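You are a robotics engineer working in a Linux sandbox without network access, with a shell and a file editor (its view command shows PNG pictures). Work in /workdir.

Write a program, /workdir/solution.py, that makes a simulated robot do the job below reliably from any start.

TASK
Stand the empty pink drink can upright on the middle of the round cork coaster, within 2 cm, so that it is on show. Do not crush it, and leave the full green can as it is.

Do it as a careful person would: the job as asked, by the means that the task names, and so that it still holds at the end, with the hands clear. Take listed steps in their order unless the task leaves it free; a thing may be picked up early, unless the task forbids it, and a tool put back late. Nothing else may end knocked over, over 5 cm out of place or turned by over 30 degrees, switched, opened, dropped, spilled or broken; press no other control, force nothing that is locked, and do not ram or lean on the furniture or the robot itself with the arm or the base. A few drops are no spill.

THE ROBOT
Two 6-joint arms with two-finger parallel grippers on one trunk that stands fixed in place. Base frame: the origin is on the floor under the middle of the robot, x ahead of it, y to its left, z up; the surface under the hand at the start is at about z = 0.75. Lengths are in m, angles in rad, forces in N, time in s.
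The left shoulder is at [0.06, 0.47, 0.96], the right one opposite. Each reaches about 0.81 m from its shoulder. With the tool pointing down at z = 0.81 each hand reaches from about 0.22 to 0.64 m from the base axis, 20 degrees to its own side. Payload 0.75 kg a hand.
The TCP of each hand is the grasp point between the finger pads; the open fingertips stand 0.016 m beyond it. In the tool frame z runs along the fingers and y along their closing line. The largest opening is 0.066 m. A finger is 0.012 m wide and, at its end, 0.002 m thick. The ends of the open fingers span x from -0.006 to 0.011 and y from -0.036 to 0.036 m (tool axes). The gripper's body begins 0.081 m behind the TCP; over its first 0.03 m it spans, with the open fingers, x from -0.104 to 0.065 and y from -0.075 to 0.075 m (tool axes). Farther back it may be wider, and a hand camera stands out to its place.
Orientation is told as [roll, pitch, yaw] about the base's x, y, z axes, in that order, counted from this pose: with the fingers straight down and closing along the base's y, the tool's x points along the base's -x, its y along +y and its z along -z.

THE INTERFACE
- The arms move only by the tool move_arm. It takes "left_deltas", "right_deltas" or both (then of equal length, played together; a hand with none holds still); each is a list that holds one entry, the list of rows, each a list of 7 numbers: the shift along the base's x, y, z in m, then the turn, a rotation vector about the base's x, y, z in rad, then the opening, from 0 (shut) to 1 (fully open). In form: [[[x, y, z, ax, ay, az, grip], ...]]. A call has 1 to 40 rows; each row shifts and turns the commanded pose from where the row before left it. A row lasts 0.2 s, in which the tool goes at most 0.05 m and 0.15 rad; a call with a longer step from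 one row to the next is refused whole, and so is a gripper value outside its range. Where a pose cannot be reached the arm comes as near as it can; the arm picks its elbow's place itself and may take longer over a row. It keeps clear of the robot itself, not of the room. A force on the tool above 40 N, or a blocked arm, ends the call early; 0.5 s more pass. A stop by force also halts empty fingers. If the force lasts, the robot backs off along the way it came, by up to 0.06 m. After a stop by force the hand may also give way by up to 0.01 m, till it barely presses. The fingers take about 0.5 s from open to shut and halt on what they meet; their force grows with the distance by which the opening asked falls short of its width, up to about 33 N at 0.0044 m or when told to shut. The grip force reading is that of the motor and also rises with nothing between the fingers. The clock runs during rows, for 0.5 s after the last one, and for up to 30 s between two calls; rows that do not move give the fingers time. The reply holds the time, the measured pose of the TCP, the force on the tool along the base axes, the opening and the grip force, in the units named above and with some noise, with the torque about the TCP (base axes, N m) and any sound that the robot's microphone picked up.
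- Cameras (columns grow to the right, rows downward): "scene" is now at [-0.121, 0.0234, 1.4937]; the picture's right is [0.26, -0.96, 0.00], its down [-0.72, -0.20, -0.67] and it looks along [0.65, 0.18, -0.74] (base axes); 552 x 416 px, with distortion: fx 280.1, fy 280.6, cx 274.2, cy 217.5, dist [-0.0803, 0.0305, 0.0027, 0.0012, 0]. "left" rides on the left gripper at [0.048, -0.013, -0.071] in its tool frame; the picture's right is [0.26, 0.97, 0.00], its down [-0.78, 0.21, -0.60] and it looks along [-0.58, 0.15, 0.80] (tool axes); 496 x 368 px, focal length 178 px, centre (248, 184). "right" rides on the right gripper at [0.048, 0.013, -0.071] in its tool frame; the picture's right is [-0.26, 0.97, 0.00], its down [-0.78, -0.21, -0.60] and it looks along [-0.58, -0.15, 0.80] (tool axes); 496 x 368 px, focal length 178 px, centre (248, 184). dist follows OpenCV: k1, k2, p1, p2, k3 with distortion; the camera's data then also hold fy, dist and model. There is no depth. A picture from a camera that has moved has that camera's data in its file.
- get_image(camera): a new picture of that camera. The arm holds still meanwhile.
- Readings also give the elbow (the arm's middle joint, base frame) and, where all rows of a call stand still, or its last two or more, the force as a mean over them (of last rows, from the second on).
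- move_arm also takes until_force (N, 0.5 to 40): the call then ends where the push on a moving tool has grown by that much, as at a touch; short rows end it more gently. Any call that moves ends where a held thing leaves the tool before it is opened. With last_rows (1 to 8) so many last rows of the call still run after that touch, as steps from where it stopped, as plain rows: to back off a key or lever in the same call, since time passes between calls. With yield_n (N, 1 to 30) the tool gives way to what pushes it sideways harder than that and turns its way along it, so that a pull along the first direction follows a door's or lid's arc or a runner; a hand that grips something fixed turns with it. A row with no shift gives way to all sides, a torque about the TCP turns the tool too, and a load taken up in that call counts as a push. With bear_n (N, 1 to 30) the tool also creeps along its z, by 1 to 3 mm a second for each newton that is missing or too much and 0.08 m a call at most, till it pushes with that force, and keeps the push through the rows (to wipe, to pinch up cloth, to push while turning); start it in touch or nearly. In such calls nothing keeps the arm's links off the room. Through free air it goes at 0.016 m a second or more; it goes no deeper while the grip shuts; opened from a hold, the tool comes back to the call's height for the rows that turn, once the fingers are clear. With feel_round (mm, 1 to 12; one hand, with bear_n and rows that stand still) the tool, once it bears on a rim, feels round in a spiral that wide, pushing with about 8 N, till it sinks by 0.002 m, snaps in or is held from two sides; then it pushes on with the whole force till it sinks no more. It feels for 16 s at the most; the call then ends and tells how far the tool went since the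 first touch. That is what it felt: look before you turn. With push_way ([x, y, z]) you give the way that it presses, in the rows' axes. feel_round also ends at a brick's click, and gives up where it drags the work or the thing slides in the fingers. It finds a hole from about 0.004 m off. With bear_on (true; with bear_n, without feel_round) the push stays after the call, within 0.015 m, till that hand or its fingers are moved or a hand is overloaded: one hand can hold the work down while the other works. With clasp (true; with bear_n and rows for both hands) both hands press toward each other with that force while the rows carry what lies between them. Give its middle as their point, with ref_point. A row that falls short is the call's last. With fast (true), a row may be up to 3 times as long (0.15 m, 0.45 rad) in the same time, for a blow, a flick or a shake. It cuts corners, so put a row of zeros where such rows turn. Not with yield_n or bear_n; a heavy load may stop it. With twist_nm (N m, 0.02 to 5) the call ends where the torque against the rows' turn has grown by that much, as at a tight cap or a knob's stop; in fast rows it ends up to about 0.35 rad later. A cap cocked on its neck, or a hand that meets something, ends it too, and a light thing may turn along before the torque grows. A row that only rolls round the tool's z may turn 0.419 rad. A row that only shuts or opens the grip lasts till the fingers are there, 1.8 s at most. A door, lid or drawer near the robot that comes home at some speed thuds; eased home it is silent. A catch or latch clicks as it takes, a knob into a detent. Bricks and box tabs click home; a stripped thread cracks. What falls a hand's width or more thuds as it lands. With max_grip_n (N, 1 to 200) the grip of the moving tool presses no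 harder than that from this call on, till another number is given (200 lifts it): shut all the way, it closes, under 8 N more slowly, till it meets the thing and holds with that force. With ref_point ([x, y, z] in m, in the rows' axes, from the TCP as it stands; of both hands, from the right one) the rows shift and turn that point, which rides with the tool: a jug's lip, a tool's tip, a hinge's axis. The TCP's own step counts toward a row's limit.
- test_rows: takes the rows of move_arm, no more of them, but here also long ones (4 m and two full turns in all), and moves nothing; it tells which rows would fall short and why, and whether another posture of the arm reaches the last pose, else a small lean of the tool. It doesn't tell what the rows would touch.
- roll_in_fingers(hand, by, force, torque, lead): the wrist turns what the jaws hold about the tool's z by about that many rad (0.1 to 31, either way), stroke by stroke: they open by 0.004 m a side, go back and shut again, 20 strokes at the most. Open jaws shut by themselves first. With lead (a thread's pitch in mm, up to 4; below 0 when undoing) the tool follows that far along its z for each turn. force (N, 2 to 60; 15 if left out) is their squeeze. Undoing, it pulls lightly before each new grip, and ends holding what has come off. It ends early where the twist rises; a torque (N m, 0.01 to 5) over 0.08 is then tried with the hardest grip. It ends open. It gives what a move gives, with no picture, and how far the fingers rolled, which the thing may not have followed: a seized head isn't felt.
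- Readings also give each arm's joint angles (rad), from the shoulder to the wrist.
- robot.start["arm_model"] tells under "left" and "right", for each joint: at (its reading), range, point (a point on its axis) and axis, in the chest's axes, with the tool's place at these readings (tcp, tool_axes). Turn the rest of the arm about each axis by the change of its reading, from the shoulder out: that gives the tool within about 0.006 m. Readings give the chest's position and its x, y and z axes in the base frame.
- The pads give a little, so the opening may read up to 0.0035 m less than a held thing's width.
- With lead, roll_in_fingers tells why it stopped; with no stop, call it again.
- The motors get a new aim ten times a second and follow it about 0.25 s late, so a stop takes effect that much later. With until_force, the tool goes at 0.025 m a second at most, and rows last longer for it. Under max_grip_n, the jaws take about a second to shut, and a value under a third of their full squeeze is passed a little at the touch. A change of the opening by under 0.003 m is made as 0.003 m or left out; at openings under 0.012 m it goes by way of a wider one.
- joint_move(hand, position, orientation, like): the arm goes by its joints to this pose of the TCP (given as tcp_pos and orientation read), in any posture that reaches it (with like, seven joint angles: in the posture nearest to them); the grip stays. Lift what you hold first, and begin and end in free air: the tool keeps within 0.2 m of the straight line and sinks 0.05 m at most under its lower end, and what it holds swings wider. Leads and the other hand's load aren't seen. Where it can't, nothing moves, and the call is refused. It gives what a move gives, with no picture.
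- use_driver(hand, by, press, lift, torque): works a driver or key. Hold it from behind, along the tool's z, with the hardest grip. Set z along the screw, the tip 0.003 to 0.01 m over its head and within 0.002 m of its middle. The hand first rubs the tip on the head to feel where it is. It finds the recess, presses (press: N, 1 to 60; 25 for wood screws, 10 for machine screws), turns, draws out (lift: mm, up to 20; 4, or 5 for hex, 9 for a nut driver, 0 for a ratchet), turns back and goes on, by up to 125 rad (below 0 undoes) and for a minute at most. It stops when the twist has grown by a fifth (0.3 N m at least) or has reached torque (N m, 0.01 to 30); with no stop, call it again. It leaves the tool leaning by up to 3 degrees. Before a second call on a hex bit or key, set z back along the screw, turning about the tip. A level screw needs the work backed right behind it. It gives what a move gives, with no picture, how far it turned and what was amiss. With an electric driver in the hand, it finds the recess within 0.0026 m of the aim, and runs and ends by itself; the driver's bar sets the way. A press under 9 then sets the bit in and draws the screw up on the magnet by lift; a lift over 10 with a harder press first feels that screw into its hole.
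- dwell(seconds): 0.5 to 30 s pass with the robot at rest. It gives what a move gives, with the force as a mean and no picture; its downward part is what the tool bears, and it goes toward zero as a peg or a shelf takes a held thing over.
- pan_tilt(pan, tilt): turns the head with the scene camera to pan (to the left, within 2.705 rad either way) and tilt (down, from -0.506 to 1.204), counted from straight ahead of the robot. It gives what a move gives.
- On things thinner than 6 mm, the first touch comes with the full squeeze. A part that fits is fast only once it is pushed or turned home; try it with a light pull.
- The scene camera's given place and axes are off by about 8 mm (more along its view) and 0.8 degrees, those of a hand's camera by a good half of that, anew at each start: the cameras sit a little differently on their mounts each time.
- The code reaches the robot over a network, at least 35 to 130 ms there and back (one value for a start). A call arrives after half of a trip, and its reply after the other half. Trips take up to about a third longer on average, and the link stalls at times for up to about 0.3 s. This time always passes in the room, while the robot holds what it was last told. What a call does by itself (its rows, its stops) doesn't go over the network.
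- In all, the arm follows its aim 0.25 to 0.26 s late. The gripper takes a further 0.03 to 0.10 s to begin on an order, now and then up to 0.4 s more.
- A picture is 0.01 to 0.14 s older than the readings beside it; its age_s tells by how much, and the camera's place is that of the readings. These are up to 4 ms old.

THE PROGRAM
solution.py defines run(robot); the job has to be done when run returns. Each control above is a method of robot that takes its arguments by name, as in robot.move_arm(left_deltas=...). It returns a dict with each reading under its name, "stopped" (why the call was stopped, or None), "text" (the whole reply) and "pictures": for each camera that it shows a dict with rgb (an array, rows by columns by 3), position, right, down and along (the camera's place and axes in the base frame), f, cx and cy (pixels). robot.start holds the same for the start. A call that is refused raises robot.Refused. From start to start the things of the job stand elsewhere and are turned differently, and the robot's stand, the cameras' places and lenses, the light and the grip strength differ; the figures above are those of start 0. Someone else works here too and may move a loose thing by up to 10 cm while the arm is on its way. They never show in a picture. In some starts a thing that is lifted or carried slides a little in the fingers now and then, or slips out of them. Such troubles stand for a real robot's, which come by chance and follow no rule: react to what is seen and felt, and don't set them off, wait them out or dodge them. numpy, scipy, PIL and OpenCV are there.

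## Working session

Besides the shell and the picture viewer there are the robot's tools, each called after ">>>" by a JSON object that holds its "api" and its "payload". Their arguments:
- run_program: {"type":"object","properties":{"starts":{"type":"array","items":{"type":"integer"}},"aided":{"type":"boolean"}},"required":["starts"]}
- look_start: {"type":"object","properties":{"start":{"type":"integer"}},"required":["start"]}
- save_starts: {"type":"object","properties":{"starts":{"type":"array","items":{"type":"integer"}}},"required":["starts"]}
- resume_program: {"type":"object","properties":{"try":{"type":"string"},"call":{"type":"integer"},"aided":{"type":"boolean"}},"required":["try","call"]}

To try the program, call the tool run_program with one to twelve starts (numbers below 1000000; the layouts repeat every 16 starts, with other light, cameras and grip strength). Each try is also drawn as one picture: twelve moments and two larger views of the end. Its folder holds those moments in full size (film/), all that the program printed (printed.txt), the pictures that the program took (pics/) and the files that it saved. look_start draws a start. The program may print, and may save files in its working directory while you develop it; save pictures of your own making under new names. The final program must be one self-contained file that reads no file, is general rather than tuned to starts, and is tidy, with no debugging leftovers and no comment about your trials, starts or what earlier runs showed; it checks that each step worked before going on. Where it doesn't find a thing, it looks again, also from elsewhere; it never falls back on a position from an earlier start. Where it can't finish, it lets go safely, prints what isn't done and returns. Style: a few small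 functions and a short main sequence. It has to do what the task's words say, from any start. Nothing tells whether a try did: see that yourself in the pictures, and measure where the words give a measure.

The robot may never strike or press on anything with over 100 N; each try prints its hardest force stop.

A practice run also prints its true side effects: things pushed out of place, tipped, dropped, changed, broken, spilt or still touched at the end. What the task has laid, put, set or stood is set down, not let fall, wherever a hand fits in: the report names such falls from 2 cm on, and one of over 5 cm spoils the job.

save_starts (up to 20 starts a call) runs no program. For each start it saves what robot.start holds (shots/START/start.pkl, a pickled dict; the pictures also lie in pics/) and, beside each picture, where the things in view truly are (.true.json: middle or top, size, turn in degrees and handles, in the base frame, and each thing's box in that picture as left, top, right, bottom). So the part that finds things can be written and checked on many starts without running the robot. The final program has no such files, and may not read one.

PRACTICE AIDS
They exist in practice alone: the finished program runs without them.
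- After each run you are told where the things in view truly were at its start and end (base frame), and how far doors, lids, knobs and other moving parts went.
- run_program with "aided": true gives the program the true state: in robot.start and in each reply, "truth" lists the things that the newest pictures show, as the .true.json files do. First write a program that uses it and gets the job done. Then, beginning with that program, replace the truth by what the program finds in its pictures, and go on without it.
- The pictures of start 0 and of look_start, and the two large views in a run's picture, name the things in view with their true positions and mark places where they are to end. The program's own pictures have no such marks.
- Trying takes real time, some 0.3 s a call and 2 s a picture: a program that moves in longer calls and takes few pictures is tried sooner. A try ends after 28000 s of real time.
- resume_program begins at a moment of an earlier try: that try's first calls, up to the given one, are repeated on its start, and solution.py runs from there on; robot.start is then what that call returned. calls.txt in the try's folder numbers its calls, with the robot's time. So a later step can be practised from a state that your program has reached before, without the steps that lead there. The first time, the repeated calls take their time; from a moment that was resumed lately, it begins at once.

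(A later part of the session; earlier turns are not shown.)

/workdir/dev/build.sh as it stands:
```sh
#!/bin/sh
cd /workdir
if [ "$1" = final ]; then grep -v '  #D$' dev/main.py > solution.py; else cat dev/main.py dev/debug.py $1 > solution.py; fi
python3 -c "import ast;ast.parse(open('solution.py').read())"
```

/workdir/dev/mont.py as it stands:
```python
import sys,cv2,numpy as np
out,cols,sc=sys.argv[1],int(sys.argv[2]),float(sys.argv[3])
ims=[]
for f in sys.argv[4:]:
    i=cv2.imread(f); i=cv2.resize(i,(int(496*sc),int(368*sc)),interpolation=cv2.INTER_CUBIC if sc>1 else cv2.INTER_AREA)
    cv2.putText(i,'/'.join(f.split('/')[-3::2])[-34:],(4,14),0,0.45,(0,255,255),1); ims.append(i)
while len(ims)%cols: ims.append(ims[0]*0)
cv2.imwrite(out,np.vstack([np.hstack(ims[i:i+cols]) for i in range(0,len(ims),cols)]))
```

View /workdir/dev/m.png

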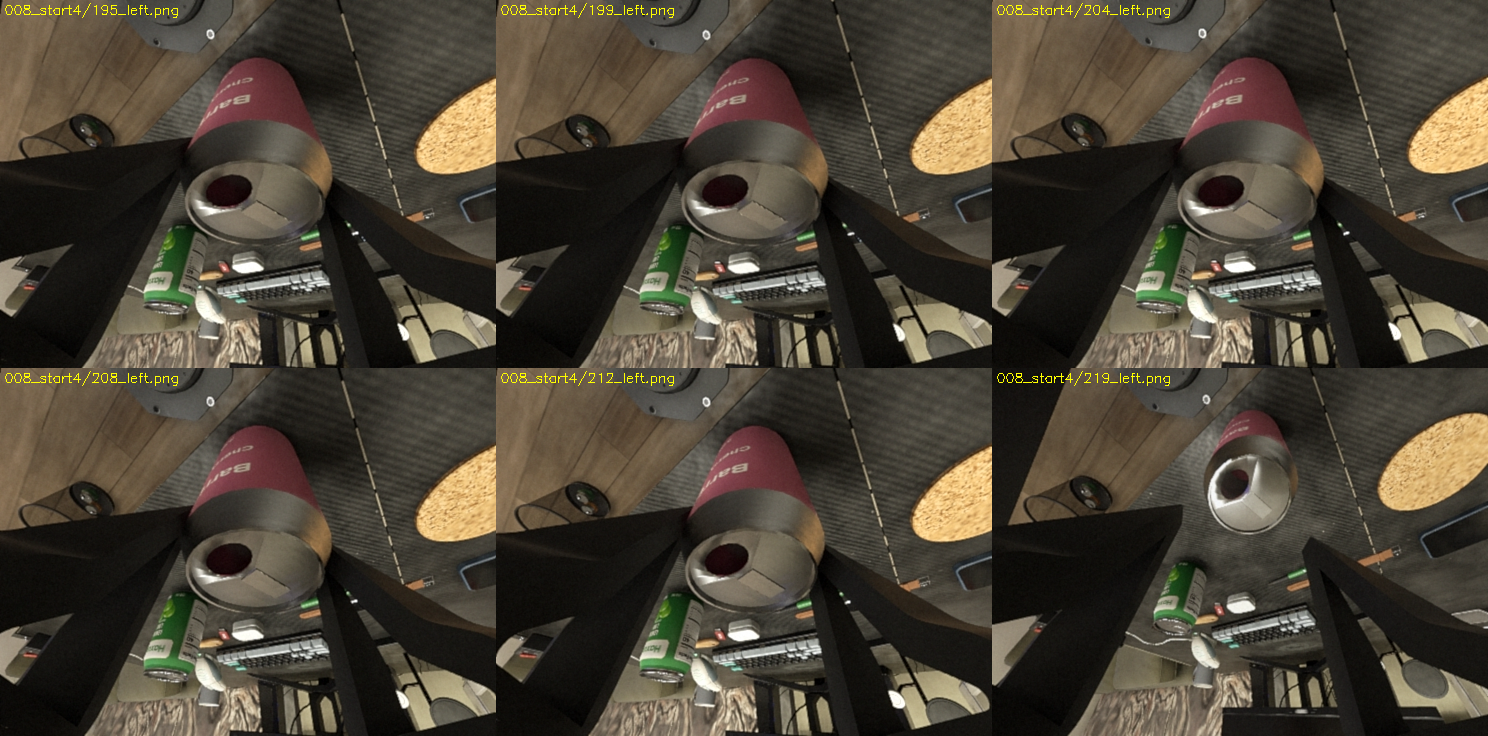

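```bash
cd /workdir && cat > dev/exp7.py <<'EOF'

def _run(robot):
    def t(g,n=2,**k):
        r=robot.move_arm(right_deltas=[[[0]*6+[g/66]]*n],left_deltas=[[[0]*6+[g/66]]*n],**k)
        return '%.1f/%.1f'%(r['left_finger_gap']*1e3,r['right_finger_gap']*1e3)
    o='The up:'
    for g in (65.2,64.8,64.4,64,63.6,63.2,62.8):
        t(50);o+=' %s>%s'%(t(g),t(66))
    print(o)
    o='The down:'
    for g in (65.2,64.8,64.4,64,63.6,63.2,62.8):
        t(50);t(66);o+=' %s>%s'%(t(g),t(66))
    print(o)
    o='The mid:'
    for g in (40.5,41,41.5,42,42.5,43,39,38.5,38,37.5):
        t(20);t(40);o+=' %g>%s'%(g,t(g))
    print(o)
EOF
dev/build.sh dev/exp7.py
```

```text
(no output)
```

>>> {"api": "run_program", "payload": {"starts": [0,103,101], "aided": true}}

```text
start 0: the program ran to its end; ended at 87 s after 79 calls; force stops 0; side effects: none; picture: runs/011_start0/film.png
truly, at the start (base frame, m): empty drink can middle [0.374, -0.145, 0.807], turned -16.0 degrees; coaster top [0.361, 0.087, 0.756], turned 117.0 degrees; coaster middle [0.361, 0.087, 0.753], turned 117.0 degrees; drink can middle [0.415, -0.25, 0.807], turned -90.0 degrees; buckle watch strap middle [0.573, 0.118, 0.752], turned to 0.9 degrees (shut -20.0, open 75.0); smart watch middle [0.575, 0.065, 0.755], turned 2.0 degrees; pen middle [0.533, 0.0, 0.755], turned -88.0 degrees; blue phone middle [0.572, 0.255, 0.754], turned 11.0 degrees; long watch strap middle [0.577, 0.0, 0.752], turned to 0.8 degrees (shut -20.0, open 75.0); earbud case lid middle [0.555, -0.15, 0.771], turned to -0.0 degrees (shut 0.0, open 105.0); earbud case middle [0.555, -0.15, 0.758], turned -98.0 degrees; red usb stick middle [0.565, -0.226, 0.754], turned 45.0 degrees; control key middle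 [0.659, -0.048, 0.776], slid to -0.0 (shut 0.0, open 0.004); system key middle [0.658, -0.071, 0.776], slid to -0.0 (shut 0.0, open 0.004); paint brush middle [0.567, -0.365, 0.758], turned -99.0 degrees; shift key middle [0.677, -0.058, 0.776], slid to -0.0 (shut 0.0, open 0.004)
truly, at the end (base frame, m): empty drink can middle [0.374, -0.145, 0.807], turned -16.0 degrees; coaster top [0.361, 0.087, 0.756], turned 117.0 degrees; coaster middle [0.361, 0.087, 0.753], turned 117.0 degrees; drink can middle [0.415, -0.25, 0.807], turned -90.0 degrees; buckle watch strap middle [0.573, 0.118, 0.752], turned to 0.9 degrees (shut -20.0, open 75.0); smart watch middle [0.575, 0.065, 0.755], turned 2.0 degrees; pen middle [0.533, 0.0, 0.755], turned -88.0 degrees; blue phone middle [0.572, 0.255, 0.754], turned 11.0 degrees; long watch strap middle [0.577, 0.0, 0.752], turned to 0.8 degrees (shut -20.0, open 75.0); earbud case lid middle [0.555, -0.15, 0.771], turned to -0.0 degrees (shut 0.0, open 105.0); earbud case middle [0.555, -0.15, 0.758], turned -98.0 degrees; red usb stick middle [0.565, -0.226, 0.754], turned 45.0 degrees; control key middle [0.659, -0.048, 0.776], slid to -0.0 (shut 0.0, open 0.004); system key middle [0.658, -0.071, 0.776], slid to -0.0 (shut 0.0, open 0.004); paint brush middle [0.567, -0.365, 0.758], turned -99.0 degrees; shift key middle [0.677, -0.058, 0.776], slid to -0.0 (shut 0.0, open 0.004)
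truly, parts that move: buckle watch strap turns from -20 (shut) to 75 (open) degrees: 0.9 at the start, 0.9 to 0.9 on the way, 0.9 at the end; long watch strap turns from -20 (shut) to 75 (open) degrees: 0.8 at the start, 0.8 to 0.8 on the way, 0.8 at the end; earbud case lid turns from 0 (shut) to 105 (open) degrees: -0 at the start, -0 to -0 on the way, -0 at the end; control key slides from 0 (shut) to 4 (open) mm: -0 at the start, -0 to -0 on the way, -0 at the end; system key slides from 0 (shut) to 4 (open) mm: -0 at the start, -0 to -0 on the way, -0 at the end; shift key slides from 0 (shut) to 4 (open) mm: -0 at the start, -0 to -0 on the way, -0 at the end
The up: 65.0/65.0>65.0/65.0 65.0/65.0>65.0/65.0 64.1/64.1>64.1/64.1 64.1/64.1>64.1/64.1 64.1/64.1>64.1/64.1 63.0/63.0>66.1/66.1 63.0/63.0>66.1/66.1
The down: 66.1/66.1>66.1/66.1 66.1/66.1>66.1/66.1 66.1/66.1>66.1/66.1 66.1/66.1>66.1/66.1 66.1/66.1>66.1/66.1 63.0/63.0>66.1/66.1 63.0/63.0>66.1/66.1
The mid: 40.5>39.8/40.3 41>39.8/40.3 41.5>39.8/40.3 42>42.7/40.3 42.5>42.7/43.4 43>42.7/43.4 39>39.8/40.3 38.5>39.8/37.4 38>39.8/37.4 37.5>36.7/37.4

start 103: the program ran to its end; ended at 96 s after 79 calls; force stops 0; side effects: none; picture: runs/011_start103/film.png
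truly, at the start (base frame, m): empty drink can middle [0.382, -0.254, 0.807], turned -22.0 degrees; coaster top [0.445, -0.095, 0.756], turned 178.0 degrees; drink can middle [0.415, -0.352, 0.807], turned -90.0 degrees; coaster middle [0.445, -0.095, 0.753], turned 178.0 degrees; pen middle [0.533, 0.0, 0.755], turned -88.0 degrees; paint brush middle [0.567, -0.365, 0.758], turned -99.0 degrees; red usb stick middle [0.565, -0.226, 0.754], turned 45.0 degrees; long watch strap middle [0.577, 0.0, 0.752], turned to 0.8 degrees (shut -20.0, open 75.0); smart watch middle [0.575, 0.065, 0.755], turned 2.0 degrees; earbud case lid middle [0.555, -0.15, 0.771], turned to -0.0 degrees (shut 0.0, open 105.0); earbud case middle [0.555, -0.15, 0.758], turned -98.0 degrees; buckle watch strap middle [0.573, 0.118, 0.752], turned to 0.9 degrees (shut -20.0, open 75.0); second control key middle [0.648, -0.309, 0.776], slid to -0.0 (shut 0.0, open 0.004); menu key middle [0.649, -0.286, 0.776], slid to -0.0 (shut 0.0, open 0.004); function key middle [0.65, -0.262, 0.776], slid to -0.0 (shut 0.0, open 0.004); second alt key middle [0.651, -0.238, 0.776], slid to -0.0 (shut 0.0, open 0.004)
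truly, at the end (base frame, m): empty drink can middle [0.382, -0.254, 0.807], turned -22.0 degrees; coaster top [0.445, -0.095, 0.756], turned 178.0 degrees; drink can middle [0.415, -0.352, 0.807], turned -90.0 degrees; coaster middle [0.445, -0.095, 0.753], turned 178.0 degrees; pen middle [0.533, 0.0, 0.755], turned -88.0 degrees; paint brush middle [0.567, -0.365, 0.758], turned -99.0 degrees; red usb stick middle [0.565, -0.226, 0.754], turned 45.0 degrees; earbud case lid middle [0.555, -0.15, 0.771], turned to -0.0 degrees (shut 0.0, open 105.0); long watch strap middle [0.577, 0.0, 0.752], turned to 0.8 degrees (shut -20.0, open 75.0); smart watch middle [0.575, 0.065, 0.755], turned 2.0 degrees; earbud case middle [0.555, -0.15, 0.758], turned -98.0 degrees; buckle watch strap middle [0.573, 0.118, 0.752], turned to 0.9 degrees (shut -20.0, open 75.0); second control key middle [0.648, -0.309, 0.776], slid to -0.0 (shut 0.0, open 0.004); menu key middle [0.649, -0.286, 0.776], slid to -0.0 (shut 0.0, open 0.004); function key middle [0.65, -0.262, 0.776], slid to -0.0 (shut 0.0, open 0.004); second alt key middle [0.651, -0.238, 0.776], slid to -0.0 (shut 0.0, open 0.004)
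truly, parts that move: long watch strap turns from -20 (shut) to 75 (open) degrees: 0.8 at the start, 0.8 to 0.8 on the way, 0.8 at the end; earbud case lid turns from 0 (shut) to 105 (open) degrees: -0 at the start, -0 to -0 on the way, -0 at the end; buckle watch strap turns from -20 (shut) to 75 (open) degrees: 0.9 at the start, 0.9 to 0.9 on the way, 0.9 at the end; second control key slides from 0 (shut) to 4 (open) mm: -0 at the start, -0 to -0 on the way, -0 at the end; menu key slides from 0 (shut) to 4 (open) mm: -0 at the start, -0 to -0 on the way, -0 at the end; function key slides from 0 (shut) to 4 (open) mm: -0 at the start, -0 to -0 on the way, -0 at the end; second alt key slides from 0 (shut) to 4 (open) mm: -0 at the start, -0 to -0 on the way, -0 at the end
The up: 64.9/64.9>64.9/64.9 64.9/64.9>64.9/64.9 64.0/64.0>64.0/64.0 64.0/64.0>64.0/64.0 64.0/64.0>64.0/64.0 62.9/62.9>66.0/66.0 62.9/62.9>66.0/66.0
The down: 66.0/66.0>66.0/66.0 66.0/66.0>66.0/66.0 66.0/66.0>66.0/66.0 66.0/66.0>66.0/66.0 66.0/66.0>66.0/66.0 62.9/62.9>66.0/66.0 62.9/62.9>66.0/66.0
The mid: 40.5>39.8/39.6 41>39.8/39.6 41.5>39.8/42.7 42>42.9/42.7 42.5>42.9/42.7 43>42.9/42.7 39>39.8/39.6 38.5>39.8/39.6 38>37.0/39.6 37.5>37.0/36.5

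start 101: the program ran to its end; ended at 92 s after 79 calls; force stops 0; side effects: none; picture: runs/011_start101/film.png
truly, at the start (base frame, m): empty drink can middle [0.486, -0.107, 0.807], turned 105.0 degrees; coaster top [0.435, 0.193, 0.756], turned 19.0 degrees; drink can middle [0.396, -0.2, 0.807], turned -90.0 degrees; coaster middle [0.435, 0.193, 0.753], turned 19.0 degrees; earbud case lid middle [0.605, -0.05, 0.771], turned to -0.0 degrees (shut 0.0, open 105.0); earbud case middle [0.605, -0.05, 0.758], turned -98.0 degrees; red usb stick middle [0.615, -0.126, 0.754], turned 45.0 degrees; pen middle [0.583, 0.1, 0.755], turned -88.0 degrees; paint brush middle [0.617, -0.265, 0.758], turned -99.0 degrees; smart watch middle [0.625, 0.165, 0.755], turned 2.0 degrees; buckle watch strap middle [0.623, 0.218, 0.752], turned to 0.9 degrees (shut -20.0, open 75.0); long watch strap middle [0.627, 0.1, 0.752], turned to 0.8 degrees (shut -20.0, open 75.0); second alt key middle [0.701, -0.138, 0.776], slid to -0.0 (shut 0.0, open 0.004); space bar middle [0.704, -0.067, 0.776], slid to -0.0 (shut 0.0, open 0.004); function key middle [0.7, -0.162, 0.776], slid to -0.0 (shut 0.0, open 0.004); menu key middle [0.699, -0.185, 0.776], slid to -0.0 (shut 0.0, open 0.004)
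truly, at the end (base frame, m): empty drink can middle [0.486, -0.107, 0.807], turned 105.0 degrees; coaster top [0.435, 0.193, 0.756], turned 19.0 degrees; drink can middle [0.396, -0.2, 0.807], turned -90.0 degrees; coaster middle [0.435, 0.193, 0.753], turned 19.0 degrees; earbud case lid middle [0.605, -0.05, 0.771], turned to -0.0 degrees (shut 0.0, open 105.0); earbud case middle [0.605, -0.05, 0.758], turned -98.0 degrees; red usb stick middle [0.615, -0.126, 0.754], turned 45.0 degrees; pen middle [0.583, 0.1, 0.755], turned -88.0 degrees; paint brush middle [0.617, -0.265, 0.758], turned -99.0 degrees; smart watch middle [0.625, 0.165, 0.755], turned 2.0 degrees; buckle watch strap middle [0.623, 0.218, 0.752], turned to 0.9 degrees (shut -20.0, open 75.0); long watch strap middle [0.627, 0.1, 0.752], turned to 0.8 degrees (shut -20.0, open 75.0); second alt key middle [0.701, -0.138, 0.776], slid to -0.0 (shut 0.0, open 0.004); space bar middle [0.704, -0.067, 0.776], slid to -0.0 (shut 0.0, open 0.004); function key middle [0.7, -0.162, 0.776], slid to -0.0 (shut 0.0, open 0.004); menu key middle [0.699, -0.185, 0.776], slid to -0.0 (shut 0.0, open 0.004)
truly, parts that move: earbud case lid turns from 0 (shut) to 105 (open) degrees: -0 at the start, -0 to -0 on the way, -0 at the end; buckle watch strap turns from -20 (shut) to 75 (open) degrees: 0.9 at the start, 0.9 to 0.9 on the way, 0.9 at the end; long watch strap turns from -20 (shut) to 75 (open) degrees: 0.8 at the start, 0.8 to 0.8 on the way, 0.8 at the end; second alt key slides from 0 (shut) to 4 (open) mm: -0 at the start, -0 to -0 on the way, -0 at the end; space bar slides from 0 (shut) to 4 (open) mm: -0 at the start, -0 to -0 on the way, -0 at the end; function key slides from 0 (shut)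 to 4 (open) mm: -0 at the start, -0 to -0 on the way, -0 at the end; menu key slides from 0 (shut) to 4 (open) mm: -0 at the start, -0 to -0 on the way, -0 at the end
The up: 65.1/65.1>65.1/65.1 65.1/65.1>65.1/65.1 64.0/64.0>64.0/64.0 64.0/64.0>64.0/64.0 64.0/64.0>64.0/64.0 63.0/63.0>65.9/65.9 63.0/63.0>65.9/65.9
The down: 65.9/65.9>65.9/65.9 65.9/65.9>65.9/65.9 65.9/65.9>65.9/65.9 65.9/65.9>65.9/65.9 65.9/65.9>65.9/65.9 63.0/63.0>65.9/65.9 63.0/63.0>65.9/65.9
The mid: 40.5>40.3/40.3 41>40.3/40.3 41.5>40.3/40.3 42>40.3/40.3 42.5>43.5/43.5 43>43.5/43.5 39>40.3/40.3 38.5>37.4/37.4 38>37.4/37.4 37.5>37.4/37.4
```

```bash
cd /workdir && sed -n 15,23p runs/009_start103/calls.txt; cat > dev/exp6.py <<'EOF'

def _run(robot):
    S='right'
    def t(g,n=2,**k):
        r=robot.move_arm(**{S+'_deltas':[[[0]*6+[g/66]]*n]},**k)
        t.gap=r[S+'_finger_gap']*1e3
        return '%.1f/%.1f'%(t.gap,r[S+'_gripper_force'])
    def free():
        o=''
        for f in (10,12,14,16,20):
            if t.gap>65.6: break
            o+=' !%d %s>%s'%(f,t(0,max_grip_n=f),t(66))
        return o
    for g,f in [(63,200),(63,4),(62,4),(60,4),(50,4),(63,8),(62,6),(0,1),(0,2),(0,4),(0,6),(0,7),(0,8),(0,9),(0,10)]:
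        print('The',g,f,t(g,max_grip_n=f),t(g),'>',t(66),free())
EOF
dev/build.sh dev/exp6.py
```

```text
15 18.6 s get_image
16 20.6 s move_arm
17 20.7 s get_image
18 22.2 s move_arm
19 23.2 s move_arm
20 23.3 s get_image
21 24.5 s move_arm
22 25.7 s move_arm
23 25.8 s get_image
```

>>> {"api": "resume_program", "payload": {"try": "runs/009_start103", "call": 17, "aided": true}}

```text
start 103: the program ran to its end; ended at 73 s after 45 calls; force stops 0; side effects: none; picture: runs/012_start103/film.png
truly, at the start (base frame, m): empty drink can middle [0.382, -0.254, 0.807], turned -22.0 degrees; coaster top [0.445, -0.095, 0.756], turned 178.0 degrees; drink can middle [0.415, -0.352, 0.807], turned -90.0 degrees; coaster middle [0.445, -0.095, 0.753], turned 178.0 degrees; pen middle [0.533, 0.0, 0.755], turned -88.0 degrees; paint brush middle [0.567, -0.365, 0.758], turned -99.0 degrees; red usb stick middle [0.565, -0.226, 0.754], turned 45.0 degrees; long watch strap middle [0.577, 0.0, 0.752], turned to 0.8 degrees (shut -20.0, open 75.0); smart watch middle [0.575, 0.065, 0.755], turned 2.0 degrees; earbud case lid middle [0.555, -0.15, 0.771], turned to -0.0 degrees (shut 0.0, open 105.0); earbud case middle [0.555, -0.15, 0.758], turned -98.0 degrees; buckle watch strap middle [0.573, 0.118, 0.752], turned to 0.9 degrees (shut -20.0, open 75.0); second control key middle [0.648, -0.309, 0.776], slid to -0.0 (shut 0.0, open 0.004); menu key middle [0.649, -0.286, 0.776], slid to -0.0 (shut 0.0, open 0.004); function key middle [0.65, -0.262, 0.776], slid to -0.0 (shut 0.0, open 0.004); second alt key middle [0.651, -0.238, 0.776], slid to -0.0 (shut 0.0, open 0.004)
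truly, at the end (base frame, m): empty drink can middle [0.382, -0.254, 0.807], turned -21.0 degrees; coaster top [0.445, -0.095, 0.756], turned 178.0 degrees; drink can middle [0.415, -0.352, 0.807], turned -90.0 degrees; coaster middle [0.445, -0.095, 0.753], turned 178.0 degrees; red usb stick middle [0.565, -0.226, 0.754], turned 45.0 degrees; earbud case lid middle [0.555, -0.15, 0.771], turned to -0.0 degrees (shut 0.0, open 105.0); earbud case middle [0.555, -0.15, 0.758], turned -98.0 degrees; paint brush middle [0.567, -0.365, 0.758], turned -99.0 degrees; function key middle [0.65, -0.262, 0.776], slid to -0.0 (shut 0.0, open 0.004); menu key middle [0.649, -0.286, 0.776], slid to -0.0 (shut 0.0, open 0.004); second alt key middle [0.651, -0.238, 0.776], slid to -0.0 (shut 0.0, open 0.004); second control key middle [0.648, -0.309, 0.776], slid to -0.0 (shut 0.0, open 0.004); space bar middle [0.654, -0.167, 0.776], slid to -0.0 (shut 0.0, open 0.004); slash key middle [0.669, -0.26, 0.776], slid to -0.0 (shut 0.0, open 0.004); full-stop key middle [0.67, -0.241, 0.776], slid to -0.0 (shut 0.0, open 0.004); second shift key middle [0.667, -0.296, 0.776], slid to -0.0 (shut 0.0, open 0.004)
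truly, parts that move: long watch strap turns from -20 (shut) to 75 (open) degrees: 0.8 at the start, 0.8 to 0.8 on the way, 0.8 at the end; earbud case lid turns from 0 (shut) to 105 (open) degrees: -0 at the start, -0 to -0 on the way, -0 at the end; buckle watch strap turns from -20 (shut) to 75 (open) degrees: 0.9 at the start, 0.9 to 0.9 on the way, 0.9 at the end; second control key slides from 0 (shut) to 4 (open) mm: -0 at the start, -0 to -0 on the way, -0 at the end; menu key slides from 0 (shut) to 4 (open) mm: -0 at the start, -0 to -0 on the way, -0 at the end; function key slides from 0 (shut) to 4 (open) mm: -0 at the start, -0 to -0 on the way, -0 at the end; second alt key slides from 0 (shut) to 4 (open) mm: -0 at the start, -0 to -0 on the way, -0 at the end; second shift key slides from 0 (shut) to 4 (open) mm: -0 at the start, -0 to -0 on the way, -0 at the end
The 63 200 62.9/0.0 62.9/0.0 > 66.0/0.0 
The 63 4 61.8/0.1 61.8/0.1 > 66.0/0.2 
The 62 4 61.8/0.1 61.8/0.1 > 66.0/0.0 
The 60 4 60.5/4.9 60.5/5.7 > 66.0/0.0 
The 50 4 60.7/2.5 60.7/2.7 > 65.8/0.1 
The 63 8 62.7/0.0 62.7/0.1 > 65.8/0.1 
The 62 6 61.8/0.1 61.8/0.1 > 65.8/0.1 
The 0 1 60.5/3.1 60.7/3.6 > 66.0/0.2 
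The 0 2 60.9/2.3 60.9/2.8 > 66.0/0.2 
The 0 4 60.5/5.0 60.5/4.9 > 66.0/0.1 
The 0 6 60.1/6.9 60.1/6.8 > 66.0/0.1 
The 0 7 60.3/6.2 60.3/7.0 > 66.0/0.0 
The 0 8 60.3/7.0 60.3/6.8 > 66.0/0.0 
The 0 9 60.3/6.8 60.3/7.1 > 66.0/0.1 
The 0 10 60.1/8.5 60.1/8.6 > 66.0/0.0
```

```bash
cd /workdir && ls runs/012_start103 runs/012_start103/pics runs/012_start103/film; head -22 runs/012_start103/calls.txt | tr '\n' ';'; cat runs/012_start103/printed.txt | head -3; ls runs/009_start103/film
```

```text
runs/012_start103:
calls.txt
film
film.png
log.txt
pics
printed.txt
solution.py

runs/012_start103/film:
00_0s.png
01_6s.png
02_16s.png
03_22s.png
04_28s.png
05_33s.png
06_44s.png
07_50s.png
08_55s.png
09_60s.png
10_71s.png
11_73s.png

runs/012_start103/pics:
021_right.json
021_right.png
1 4.0 s move_arm;2 5.6 s move_arm;3 7.1 s pan_tilt;4 7.2 s get_image;5 9.5 s move_arm;6 9.6 s get_image;7 11.1 s move_arm;8 11.1 s get_image;9 13.2 s move_arm;10 13.3 s get_image;11 15.1 s move_arm;12 16.3 s move_arm;13 16.4 s get_image;14 18.5 s move_arm;15 18.6 s get_image;16 20.6 s move_arm;17 20.7 s get_image;18 22.4 s move_arm;19 23.4 s move_arm;20 24.4 s move_arm;21 25.4 s move_arm;22 26.5 s move_arm;The 63 200 62.9/0.0 62.9/0.0 > 66.0/0.0 
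The 63 4 61.8/0.1 61.8/0.1 > 66.0/0.2 
The 62 4 61.8/0.1 61.8/0.1 > 66.0/0.0 
00_0s.png
01_13s.png
02_31s.png
03_54s.png
04_58s.png
05_64s.png
06_70s.png
07_77s.png
08_83s.png
09_92s.png
10_98s.png
11_103s.png
```

View /workdir/runs/012_start103/film.png

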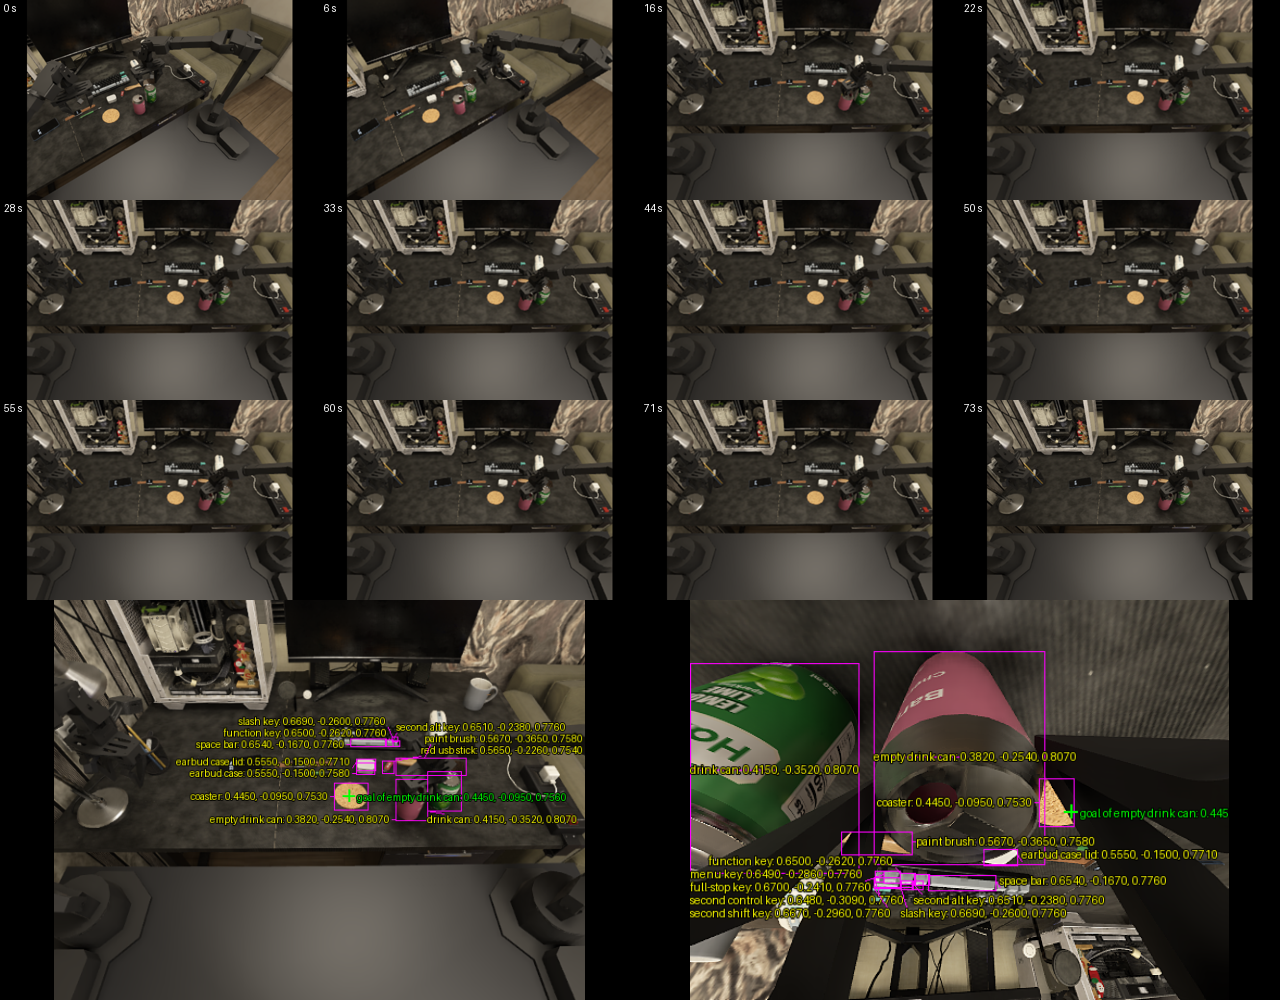

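```bash
cd /workdir && python3 dev/mont.py dev/m.png 3 1.0 runs/009_start103/pics/018_right.png runs/009_start103/pics/020_right.png runs/009_start103/pics/023_right.png runs/012_start103/pics/021_right.png; for f in runs/009_start103/pics/0{18,20,23}_right.json runs/012_start103/pics/021_right.json; do python3 -c "
import json,sys;d=json.load(open('$f'));print(d['position'],d['along'])"; done
```

```text
[0.3289, -0.2789, 0.9329] [0.6428, 0.2284, -0.7313]
[0.3275, -0.2792, 0.9133] [0.6427, 0.2292, -0.731]
[0.3273, -0.2794, 0.913] [0.6421, 0.2287, -0.7317]
[0.3272, -0.2791, 0.9131] [0.6426, 0.2294, -0.731]
```

View /workdir/dev/m.png

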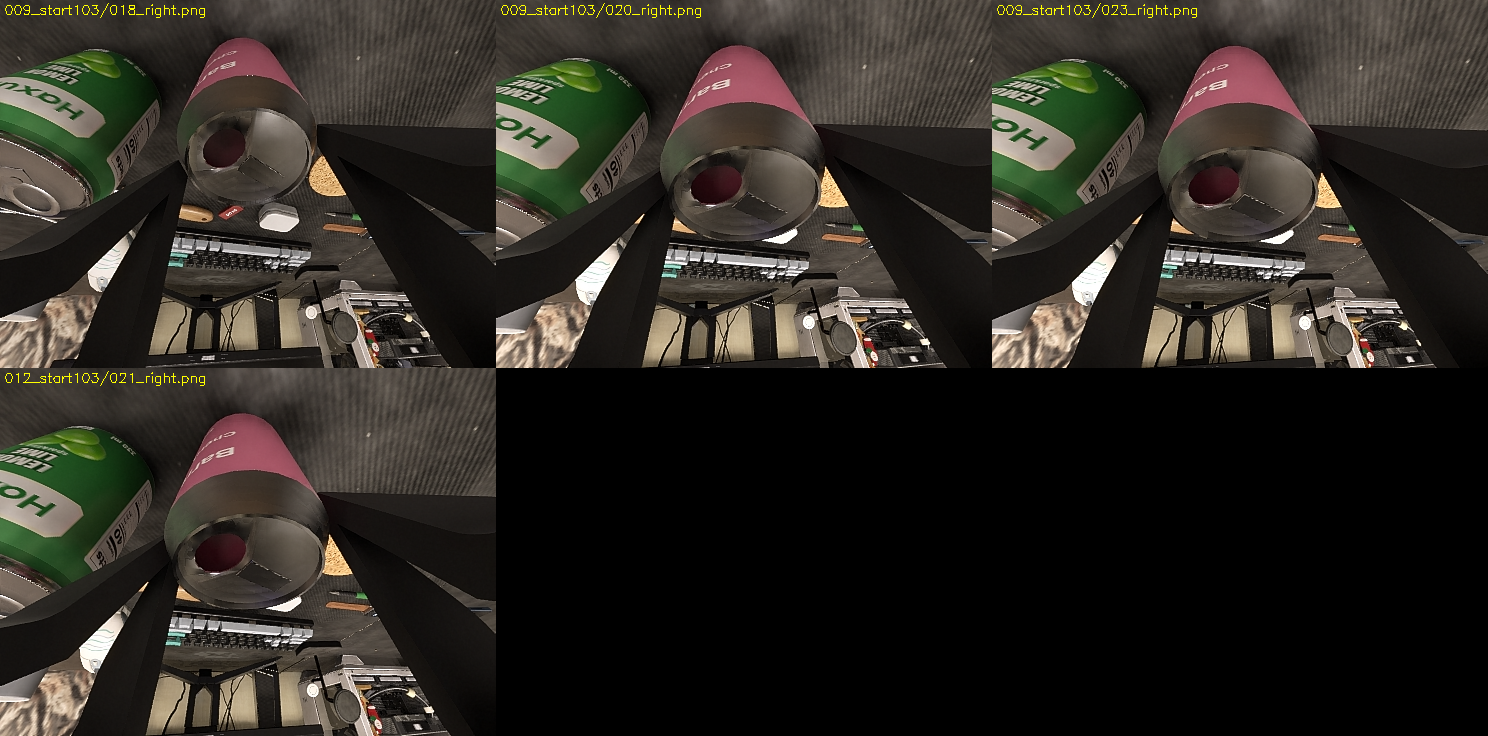

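```bash
cd /workdir && cat > dev/exp6.py <<'EOF'

def _run(robot):
    S='right'
    def t(g,n=2,**k):
        r=robot.move_arm(**{S+'_deltas':[[[0]*6+[g/66]]*n]},**k)
        t.gap=r[S+'_finger_gap']*1e3;t.r=r
        return '%.1f/%.1f'%(t.gap,r[S+'_gripper_force'])
    def free():
        o=''
        for f in (8,9,10,11,12,14,16):
            if t.gap>65.6: break
            o+=' !%d %s>%s'%(f,t(0,max_grip_n=f),t(66))
        return o
    def size():
        r=robot.get_image(camera=S)
        return [{k:v for k,v in x.items() if k not in('box','name','centre','foot_top_z')} for x in r['truth'] if x['name']=='empty drink can']
    print('The',size())
    for g,f in [(63,4),(62,4),(60,4),(50,4),(63,2),(62,6),(0,1),(0,2),(0,4),(0,4),(0,6),(0,7),(0,8),(0,9),(0,10)]:
        print('The',g,f,t(g,max_grip_n=f),t(g),'>',t(66),free())
    print('The',size())
    t(0,max_grip_n=4)
    for f in (8,12,14,16,18,20,22,24,27,30,35,200):
        print('The',f,t(0,max_grip_n=f),t(0),[l for l in t.r['text'].splitlines() if 'sound' in l or 'hear' in l],size())
    t(66);size()
EOF
dev/build.sh dev/exp6.py
```

```text
(no output)
```

>>> {"api": "resume_program", "payload": {"try": "runs/009_start103", "call": 17, "aided": true}}

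```text
start 103: the program ran to its end; ended at 118 s after 104 calls; force stops 0; side effects: can broken; picture: runs/013_start103/film.png
truly, at the start (base frame, m): empty drink can middle [0.382, -0.254, 0.807], turned -22.0 degrees; coaster top [0.445, -0.095, 0.756], turned 178.0 degrees; drink can middle [0.415, -0.352, 0.807], turned -90.0 degrees; coaster middle [0.445, -0.095, 0.753], turned 178.0 degrees; pen middle [0.533, 0.0, 0.755], turned -88.0 degrees; paint brush middle [0.567, -0.365, 0.758], turned -99.0 degrees; red usb stick middle [0.565, -0.226, 0.754], turned 45.0 degrees; long watch strap middle [0.577, 0.0, 0.752], turned to 0.8 degrees (shut -20.0, open 75.0); smart watch middle [0.575, 0.065, 0.755], turned 2.0 degrees; earbud case lid middle [0.555, -0.15, 0.771], turned to -0.0 degrees (shut 0.0, open 105.0); earbud case middle [0.555, -0.15, 0.758], turned -98.0 degrees; buckle watch strap middle [0.573, 0.118, 0.752], turned to 0.9 degrees (shut -20.0, open 75.0); second control key middle [0.648, -0.309, 0.776], slid to -0.0 (shut 0.0, open 0.004); menu key middle [0.649, -0.286, 0.776], slid to -0.0 (shut 0.0, open 0.004); function key middle [0.65, -0.262, 0.776], slid to -0.0 (shut 0.0, open 0.004); second alt key middle [0.651, -0.238, 0.776], slid to -0.0 (shut 0.0, open 0.004)
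truly, at the end (base frame, m): empty drink can middle [0.381, -0.254, 0.807], turned -21.0 degrees; coaster top [0.445, -0.095, 0.756], turned 178.0 degrees; drink can middle [0.415, -0.352, 0.807], turned -90.0 degrees; coaster middle [0.445, -0.095, 0.753], turned 178.0 degrees; red usb stick middle [0.565, -0.226, 0.754], turned 45.0 degrees; earbud case lid middle [0.555, -0.15, 0.771], turned to -0.0 degrees (shut 0.0, open 105.0); earbud case middle [0.555, -0.15, 0.758], turned -98.0 degrees; paint brush middle [0.567, -0.365, 0.758], turned -99.0 degrees; function key middle [0.65, -0.262, 0.776], slid to -0.0 (shut 0.0, open 0.004); menu key middle [0.649, -0.286, 0.776], slid to -0.0 (shut 0.0, open 0.004); second alt key middle [0.651, -0.238, 0.776], slid to -0.0 (shut 0.0, open 0.004); second control key middle [0.648, -0.309, 0.776], slid to -0.0 (shut 0.0, open 0.004); space bar middle [0.654, -0.167, 0.776], slid to -0.0 (shut 0.0, open 0.004); slash key middle [0.669, -0.26, 0.776], slid to -0.0 (shut 0.0, open 0.004); second shift key middle [0.667, -0.296, 0.776], slid to -0.0 (shut 0.0, open 0.004); full-stop key middle [0.67, -0.241, 0.776], slid to -0.0 (shut 0.0, open 0.004)
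truly, parts that move: long watch strap turns from -20 (shut) to 75 (open) degrees: 0.8 at the start, 0.8 to 0.8 on the way, 0.8 at the end; earbud case lid turns from 0 (shut) to 105 (open) degrees: -0 at the start, -0 to -0 on the way, -0 at the end; buckle watch strap turns from -20 (shut) to 75 (open) degrees: 0.9 at the start, 0.9 to 0.9 on the way, 0.9 at the end; second control key slides from 0 (shut) to 4 (open) mm: -0 at the start, -0 to -0 on the way, -0 at the end; menu key slides from 0 (shut) to 4 (open) mm: -0 at the start, -0 to -0 on the way, -0 at the end; function key slides from 0 (shut) to 4 (open) mm: -0 at the start, -0 to -0 on the way, -0 at the end; second alt key slides from 0 (shut) to 4 (open) mm: -0 at the start, -0 to -0 on the way, -0 at the end; space bar slides from 0 (shut) to 4 (open) mm: -0 at the start, -0 to -0 on the way, -0 at the end
The [{'size': [0.066, 0.064, 0.115], 'yaw': -22.0, 'tilt': 0}]
The 63 4 63.6/5.7 63.6/4.9 > 63.6/5.1  !8 63.6/5.2>63.6/5.2 !9 63.1/8.3>66.0/0.0
The 62 4 63.8/2.5 63.8/2.9 > 63.8/2.7  !8 63.1/7.4>66.0/0.1
The 60 4 63.8/2.3 63.8/2.6 > 63.8/2.0  !8 63.1/8.0>66.0/0.1
The 50 4 63.8/3.0 63.8/2.9 > 63.8/2.4  !8 63.1/7.5>66.0/0.1
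The 63 2 63.8/2.9 63.8/3.4 > 63.8/2.5  !8 63.1/7.8>66.0/0.2
The 62 6 63.1/6.9 63.1/6.8 > 66.0/0.2 
The 0 1 63.8/3.6 63.8/4.1 > 66.0/0.0 
The 0 2 63.8/2.8 63.8/3.2 > 63.8/2.9  !8 63.1/7.6>66.0/0.0
The 0 4 63.8/2.8 63.8/2.4 > 63.8/3.0  !8 63.1/8.1>66.0/0.0
The 0 4 63.8/3.2 63.8/2.6 > 63.8/3.1  !8 63.1/8.1>66.0/0.0
The 0 6 63.1/7.0 63.1/6.6 > 66.0/0.1 
The 0 7 63.1/6.7 63.1/6.6 > 66.0/0.1 
The 0 8 63.1/7.2 63.1/8.1 > 66.0/0.1 
The 0 9 63.1/7.1 63.1/7.5 > 66.0/0.1 
The 0 10 62.9/8.9 62.9/8.5 > 66.0/0.1 
The [{'size': [0.066, 0.064, 0.115], 'yaw': -21.0, 'tilt': 0}]
The 8 63.1/7.5 63.1/7.7 [] [{'size': [0.066, 0.064, 0.115], 'yaw': -21.0, 'tilt': 0}]
The 12 62.9/10.1 62.9/9.9 [] [{'size': [0.066, 0.064, 0.115], 'yaw': -21.0, 'tilt': 0}]
The 14 62.7/12.4 62.7/11.5 [] [{'size': [0.066, 0.064, 0.115], 'yaw': -21.0, 'tilt': 0}]
The 16 62.5/15.5 62.5/15.6 [] [{'size': [0.066, 0.064, 0.115], 'yaw': -21.0, 'tilt': 0}]
The 18 62.5/16.0 62.5/16.2 [] [{'size': [0.066, 0.064, 0.115], 'yaw': -21.0, 'tilt': 0}]
The 20 60.9/18.2 60.9/18.0 [] [{'size': [0.066, 0.064, 0.115], 'yaw': -21.0, 'tilt': 0}]
The 22 60.9/17.7 60.9/17.9 [] [{'size': [0.066, 0.064, 0.115], 'yaw': -21.0, 'tilt': 0}]
The 24 60.9/17.9 60.9/18.1 [] [{'size': [0.066, 0.064, 0.115], 'yaw': -21.0, 'tilt': 0}]
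The 27 57.4/20.9 57.4/21.1 [] [{'size': [0.066, 0.064, 0.115], 'yaw': -21.0, 'tilt': 0}]
The 30 53.5/26.7 51.5/27.5 [] [{'size': [0.066, 0.064, 0.115], 'yaw': -21.0, 'tilt': 0}]
The 35 51.5/27.3 51.5/26.9 [] [{'size': [0.066, 0.064, 0.115], 'yaw': -21.0, 'tilt': 0}]
The 200 51.5/26.7 51.5/27.2 [] [{'size': [0.066, 0.064, 0.115], 'yaw': -21.0, 'tilt': 0}]
```

```bash
cd /workdir && grep -nE '^(shut|held|opened|PLAN)' runs/009_start107/log.txt | cut -c1-190 | sed -E 's/off\([^)]*\)//' ; awk '$2>76 && $2<101' runs/009_start107/calls.txt | tr '\n' ';'
```

```text
2:PLAN right cost 0.81 lean/turn [-0.75  0.  ] None
9:shut can=[479.1 -94.4 754.3]/[-1.9 -1.3]  gap 64.4/3.4 F[-10 -9 3] t24 TRUE[477 -101 808] 0 | pink can 0.96 0.86
10:held can=[476.6 -98.0 765.7]/[0.7 0.4]  aim=[479.1 -94.4 772.3] gap 64.8/3.4 F[0 -2 -12] t27 TRUE[478 -103 821] 2 | pink can 0.95 0.81
12:held can=[479.3 -46.2 775.5]/[-2.8 -2.6]  aim=[477.5 -48.0 772.3] gap 64.4/3.4 F[-6 -6 5] t30 TRUE[478 -54 829] 2 | pink can 0.98 0.84
14:held can=[480.8 3.3 769.9]/[-2.2 -1.1]  aim=[479.8 3.8 772.3] gap 64.4/2.9 F[-11 -15 3] t33 TRUE[480 -4 824] 1 | pink can 0.98 0.93
16:held can=[480.3 52.7 769.7]/[-1.9 -1.8]  aim=[480.5 53.3 770.4] gap 64.4/3.7 F[-13 -16 2] t35 TRUE[481 45 824] 1 | pink can 0.98 0.90
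18:held can=[488.3 102.2 765.2]/[-1.7 -0.8]  aim=[487.8 102.1 768.0] gap 63.6/3.4 F[-13 -20 2] t38 TRUE[489 95 820] 1 | pink can 0.95 0.85
20:held can=[524.3 72.5 764.5]/[-0.1 0.6]  aim=[529.0 73.2 768.0] gap 63.6/3.9 F[-17 -19 2] t40 TRUE[526 67 819] 2 | pink can 0.92 0.92
22:held can=[561.7 40.6 760.5]/[0.8 1.0]  aim=[565.7 44.5 781.3] gap 63.6/3.9 F[7 8 -8] t43 TRUE[564 36 815] 3 | pink can 0.95 0.89
24:held can=[564.2 40.6 775.2]/[-2.1 -1.6]  aim=[561.7 40.6 774.3] gap 63.6/3.6 F[20 21 -5] t45 TRUE[564 33 829] 1 | pink can 0.93 0.94
25:held can=[562.6 41.9 774.1]/[-2.5 -1.8]  aim=[561.7 40.6 767.3] gap 63.6/3.5 F[7 8 -3] t49 TRUE[562 34 828] 1 | pink can 0.93 0.89
26:opened gap 65.9/0.0 F[-7 -9 -3] t51 TRUE[558 35 809] 3 | 
30:PLAN left cost 0.66 lean/turn [-0.65  0.  ] None
37:shut can=[561.9 26.3 758.6]/[-0.2 5.6]  gap 64.8/3.8 F[-3 3 6] t80 TRUE[557 31 807] 0 | pink can 1.00 1.00
38:held can=[561.6 26.9 761.3]/[-1.4 6.6]  aim=[561.9 26.3 776.6] gap 64.8/3.3 F[8 -6 -7] t83 TRUE[556 33 809] 1 | pink can 0.99 0.98
40:held can=[523.2 55.7 782.9]/[-0.8 5.7]  aim=[521.4 56.6 776.6] gap 64.8/3.3 F[13 -10 -4] t86 TRUE[519 61 831] 0 | pink can 0.96 0.94
42:held can=[500.6 71.3 777.2]/[-0.1 5.6]  aim=[501.2 71.5 776.6] gap 64.8/3.3 F[10 -8 -6] t89 TRUE[496 76 825] 1 | pink can 0.96 1.00
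44:held can=[489.4 69.7 776.9]/[-0.1 5.7]  aim=[487.3 69.5 776.3] gap 64.8/3.0 F[14 -12 -5] t90 TRUE[485 75 826] 1 | pink can 0.99 0.98
46:held can=[488.9 68.1 774.4]/[-1.0 6.1]  aim=[487.6 69.8 768.0] gap 64.8/3.5 F[2 -1 -2] t93 TRUE[483 73 823] 1 | pink can 0.96 0.98
47:held can=[487.4 68.8 764.4]/[-0.3 5.5]  aim=[487.6 69.8 761.0] gap 64.8/3.6 F[-10 9 6] t98 TRUE[482 73 814] 1 | pink can 0.97 0.98
48:opened gap 64.8/3.8 F[-8 8 6] t100 TRUE[482 73 814] 0 | 
62 77.7 s move_arm;63 77.8 s get_image;64 79.3 s move_arm;65 80.3 s move_arm;66 80.4 s get_image;67 81.7 s move_arm;68 82.9 s move_arm;69 83.0 s get_image;70 85.0 s move_arm;71 86.1 s move_arm;72 86.2 s get_image;73 87.8 s move_arm;74 88.8 s move_arm;75 88.9 s get_image;76 90.4 s move_arm;77 90.5 s get_image;78 92.1 s move_arm;79 93.3 s move_arm;80 93.4 s get_image;81 95.7 s move_arm;82 98.0 s move_arm;83 98.1 s get_image;84 99.2 s move_arm;85 100.2 s move_arm;
```

```bash
cd /workdir && sed -n 10,25p runs/009_start107/log.txt | grep coaster; cat > dev/exp6.py <<'EOF'

def _run(robot):
    S='left'
    def t(g,n=2,**k):
        r=robot.move_arm(**{S+'_deltas':[[[0]*6+[g/66]]*n]},**k)
        t.gap=r[S+'_finger_gap']*1e3;t.r=r
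        return '%.1f/%.1f'%(t.gap,r[S+'_gripper_force'])
    def free():
        o=''
        for f in (6,8,9,10,11,12,14,16):
            if t.gap>65.6: break
            o+=' !%d %s>%s'%(f,t(0,max_grip_n=f),t(66))
        return o
    print('The',t(66),free())
    for g,f in [(0,4),(0,4),(0,6),(0,7),(0,8),(0,9),(0,4)]:
        print('The',g,f,t(g,max_grip_n=f),t(g),'>',t(66),free())
EOF
dev/build.sh dev/exp6.py; python3 dev/mont.py dev/m.png 3 1.0 $(ls runs/009_start107/pics/*_right.png | sed -n 9,14p)
```

```text
coaster coaster=[479.8 81.8 755.7]/[-2.0 -1.8] | coaster 1.00 0.95
coaster coaster=[480.8 92.6 748.9]/[-4.0 -4.1] | coaster 1.00 0.80
coaster coaster=[480.4 86.0 752.4]/[-2.5 -1.6] | coaster 1.00 0.96
coaster coaster=[490.4 118.9 750.0]/[-12.7 23.3] | coaster 0.51 0.64
coaster coaster=[606.3 18.3 765.4]/[23.8 0.0] | coaster 0.47 0.70
coaster coaster=[613.3 12.4 763.3]/[27.4 0.2] | coaster 0.50 0.67
coaster coaster=None | coaster 0.53 0.06
```

>>> {"api": "resume_program", "payload": {"try": "runs/009_start107", "call": 83, "aided": true}}

```text
start 107: the program ran to its end; ended at 146 s after 44 calls; force stops 0; side effects: none; picture: runs/014_start107/film.png
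truly, at the start (base frame, m): empty drink can middle [0.477, -0.102, 0.807], turned 23.0 degrees; coaster top [0.482, 0.076, 0.756], turned 76.0 degrees; drink can middle [0.465, -0.235, 0.807], turned -90.0 degrees; coaster middle [0.482, 0.076, 0.753], turned 76.0 degrees; earbud case lid middle [0.605, -0.15, 0.771], turned to -0.0 degrees (shut 0.0, open 105.0); blue phone middle [0.622, 0.255, 0.754], turned 11.0 degrees; earbud case middle [0.605, -0.15, 0.758], turned -98.0 degrees; buckle watch strap middle [0.623, 0.118, 0.752], turned to 0.9 degrees (shut -20.0, open 75.0); red usb stick middle [0.615, -0.226, 0.754], turned 45.0 degrees; smart watch middle [0.625, 0.065, 0.755], turned 2.0 degrees; pen middle [0.583, 0.0, 0.755], turned -88.0 degrees; paint brush middle [0.617, -0.365, 0.758], turned -99.0 degrees; long watch strap middle [0.627, 0.0, 0.752], turned to 0.8 degrees (shut -20.0, open 75.0); second alt key middle [0.701, -0.238, 0.776], slid to -0.0 (shut 0.0, open 0.004); function key middle [0.7, -0.262, 0.776], slid to -0.0 (shut 0.0, open 0.004); menu key middle [0.699, -0.286, 0.776], slid to -0.0 (shut 0.0, open 0.004)
truly, at the end (base frame, m): empty drink can middle [0.483, 0.074, 0.813], turned 25.0 degrees; coaster top [0.484, 0.076, 0.756], turned 75.0 degrees; coaster middle [0.484, 0.076, 0.753], turned 75.0 degrees; pen middle [0.588, -0.005, 0.754], turned -100.0 degrees; smart watch middle [0.625, 0.065, 0.755], turned 2.0 degrees; buckle watch strap middle [0.623, 0.118, 0.752], turned to 1.0 degrees (shut -20.0, open 75.0); long watch strap middle [0.627, 0.0, 0.752], turned to 0.8 degrees (shut -20.0, open 75.0); blue phone middle [0.622, 0.255, 0.754], turned 11.0 degrees; control key middle [0.709, -0.048, 0.776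], slid to -0.0 (shut 0.0, open 0.004); earbud case lid middle [0.605, -0.15, 0.771], turned to -0.0 degrees (shut 0.0, open 105.0); earbud case middle [0.605, -0.15, 0.758], turned -98.0 degrees; system key middle [0.708, -0.071, 0.776], slid to -0.0 (shut 0.0, open 0.004); shift key middle [0.727, -0.058, 0.776], slid to -0.0 (shut 0.0, open 0.004); alt key middle [0.707, -0.095, 0.776], slid to -0.0 (shut 0.0, open 0.004); caps lock key middle [0.747, -0.054, 0.777], slid to -0.0 (shut 0.0, open 0.004); drink can middle [0.465, -0.235, 0.807], turned -90.0 degrees
truly, parts that move: earbud case lid turns from 0 (shut) to 105 (open) degrees: -0 at the start, -0 to -0 on the way, -0 at the end; buckle watch strap turns from -20 (shut) to 75 (open) degrees: 0.9 at the start, 0.9 to 1 on the way, 1 at the end; long watch strap turns from -20 (shut) to 75 (open) degrees: 0.8 at the start, 0.8 to 0.8 on the way, 0.8 at the end; second alt key slides from 0 (shut) to 4 (open) mm: -0 at the start, -0 to -0 on the way, -0 at the end; function key slides from 0 (shut) to 4 (open) mm: -0 at the start, -0 to -0 on the way, -0 at the end; menu key slides from 0 (shut) to 4 (open) mm: -0 at the start, -0 to -0 on the way, -0 at the end; socket block switch turns from -7 (shut) to 7 (open) degrees: 7 at the start, 7 to 7 on the way, 7 at the end; space bar slides from 0 (shut) to 4 (open) mm: -0 at the start, -0 to -0 on the way, -0 at the end
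The 64.8/3.5  !6 64.4/5.8>64.4/5.3 !8 64.0/7.6>65.9/0.0
The 0 4 64.4/2.9 64.4/2.6 > 64.4/2.7  !6 64.0/5.6>64.0/5.4 !8 63.6/7.6>65.9/0.0
The 0 4 64.4/3.3 64.4/2.9 > 64.4/2.6  !6 64.0/5.5>64.0/5.1 !8 63.6/7.3>65.9/0.1
The 0 6 64.0/4.9 64.0/5.2 > 64.0/4.9  !6 64.0/4.9>64.0/5.1 !8 63.6/7.9>65.9/0.1
The 0 7 64.0/5.7 64.0/6.0 > 64.0/5.9  !6 64.0/5.5>64.0/5.8 !8 63.6/7.9>65.9/0.0
The 0 8 63.6/7.2 63.6/7.3 > 65.9/0.0 
The 0 9 63.6/8.3 63.6/7.9 > 65.9/0.0 
The 0 4 64.4/2.7 64.4/2.8 > 64.4/2.9  !6 63.6/5.7>65.9/0.0
```

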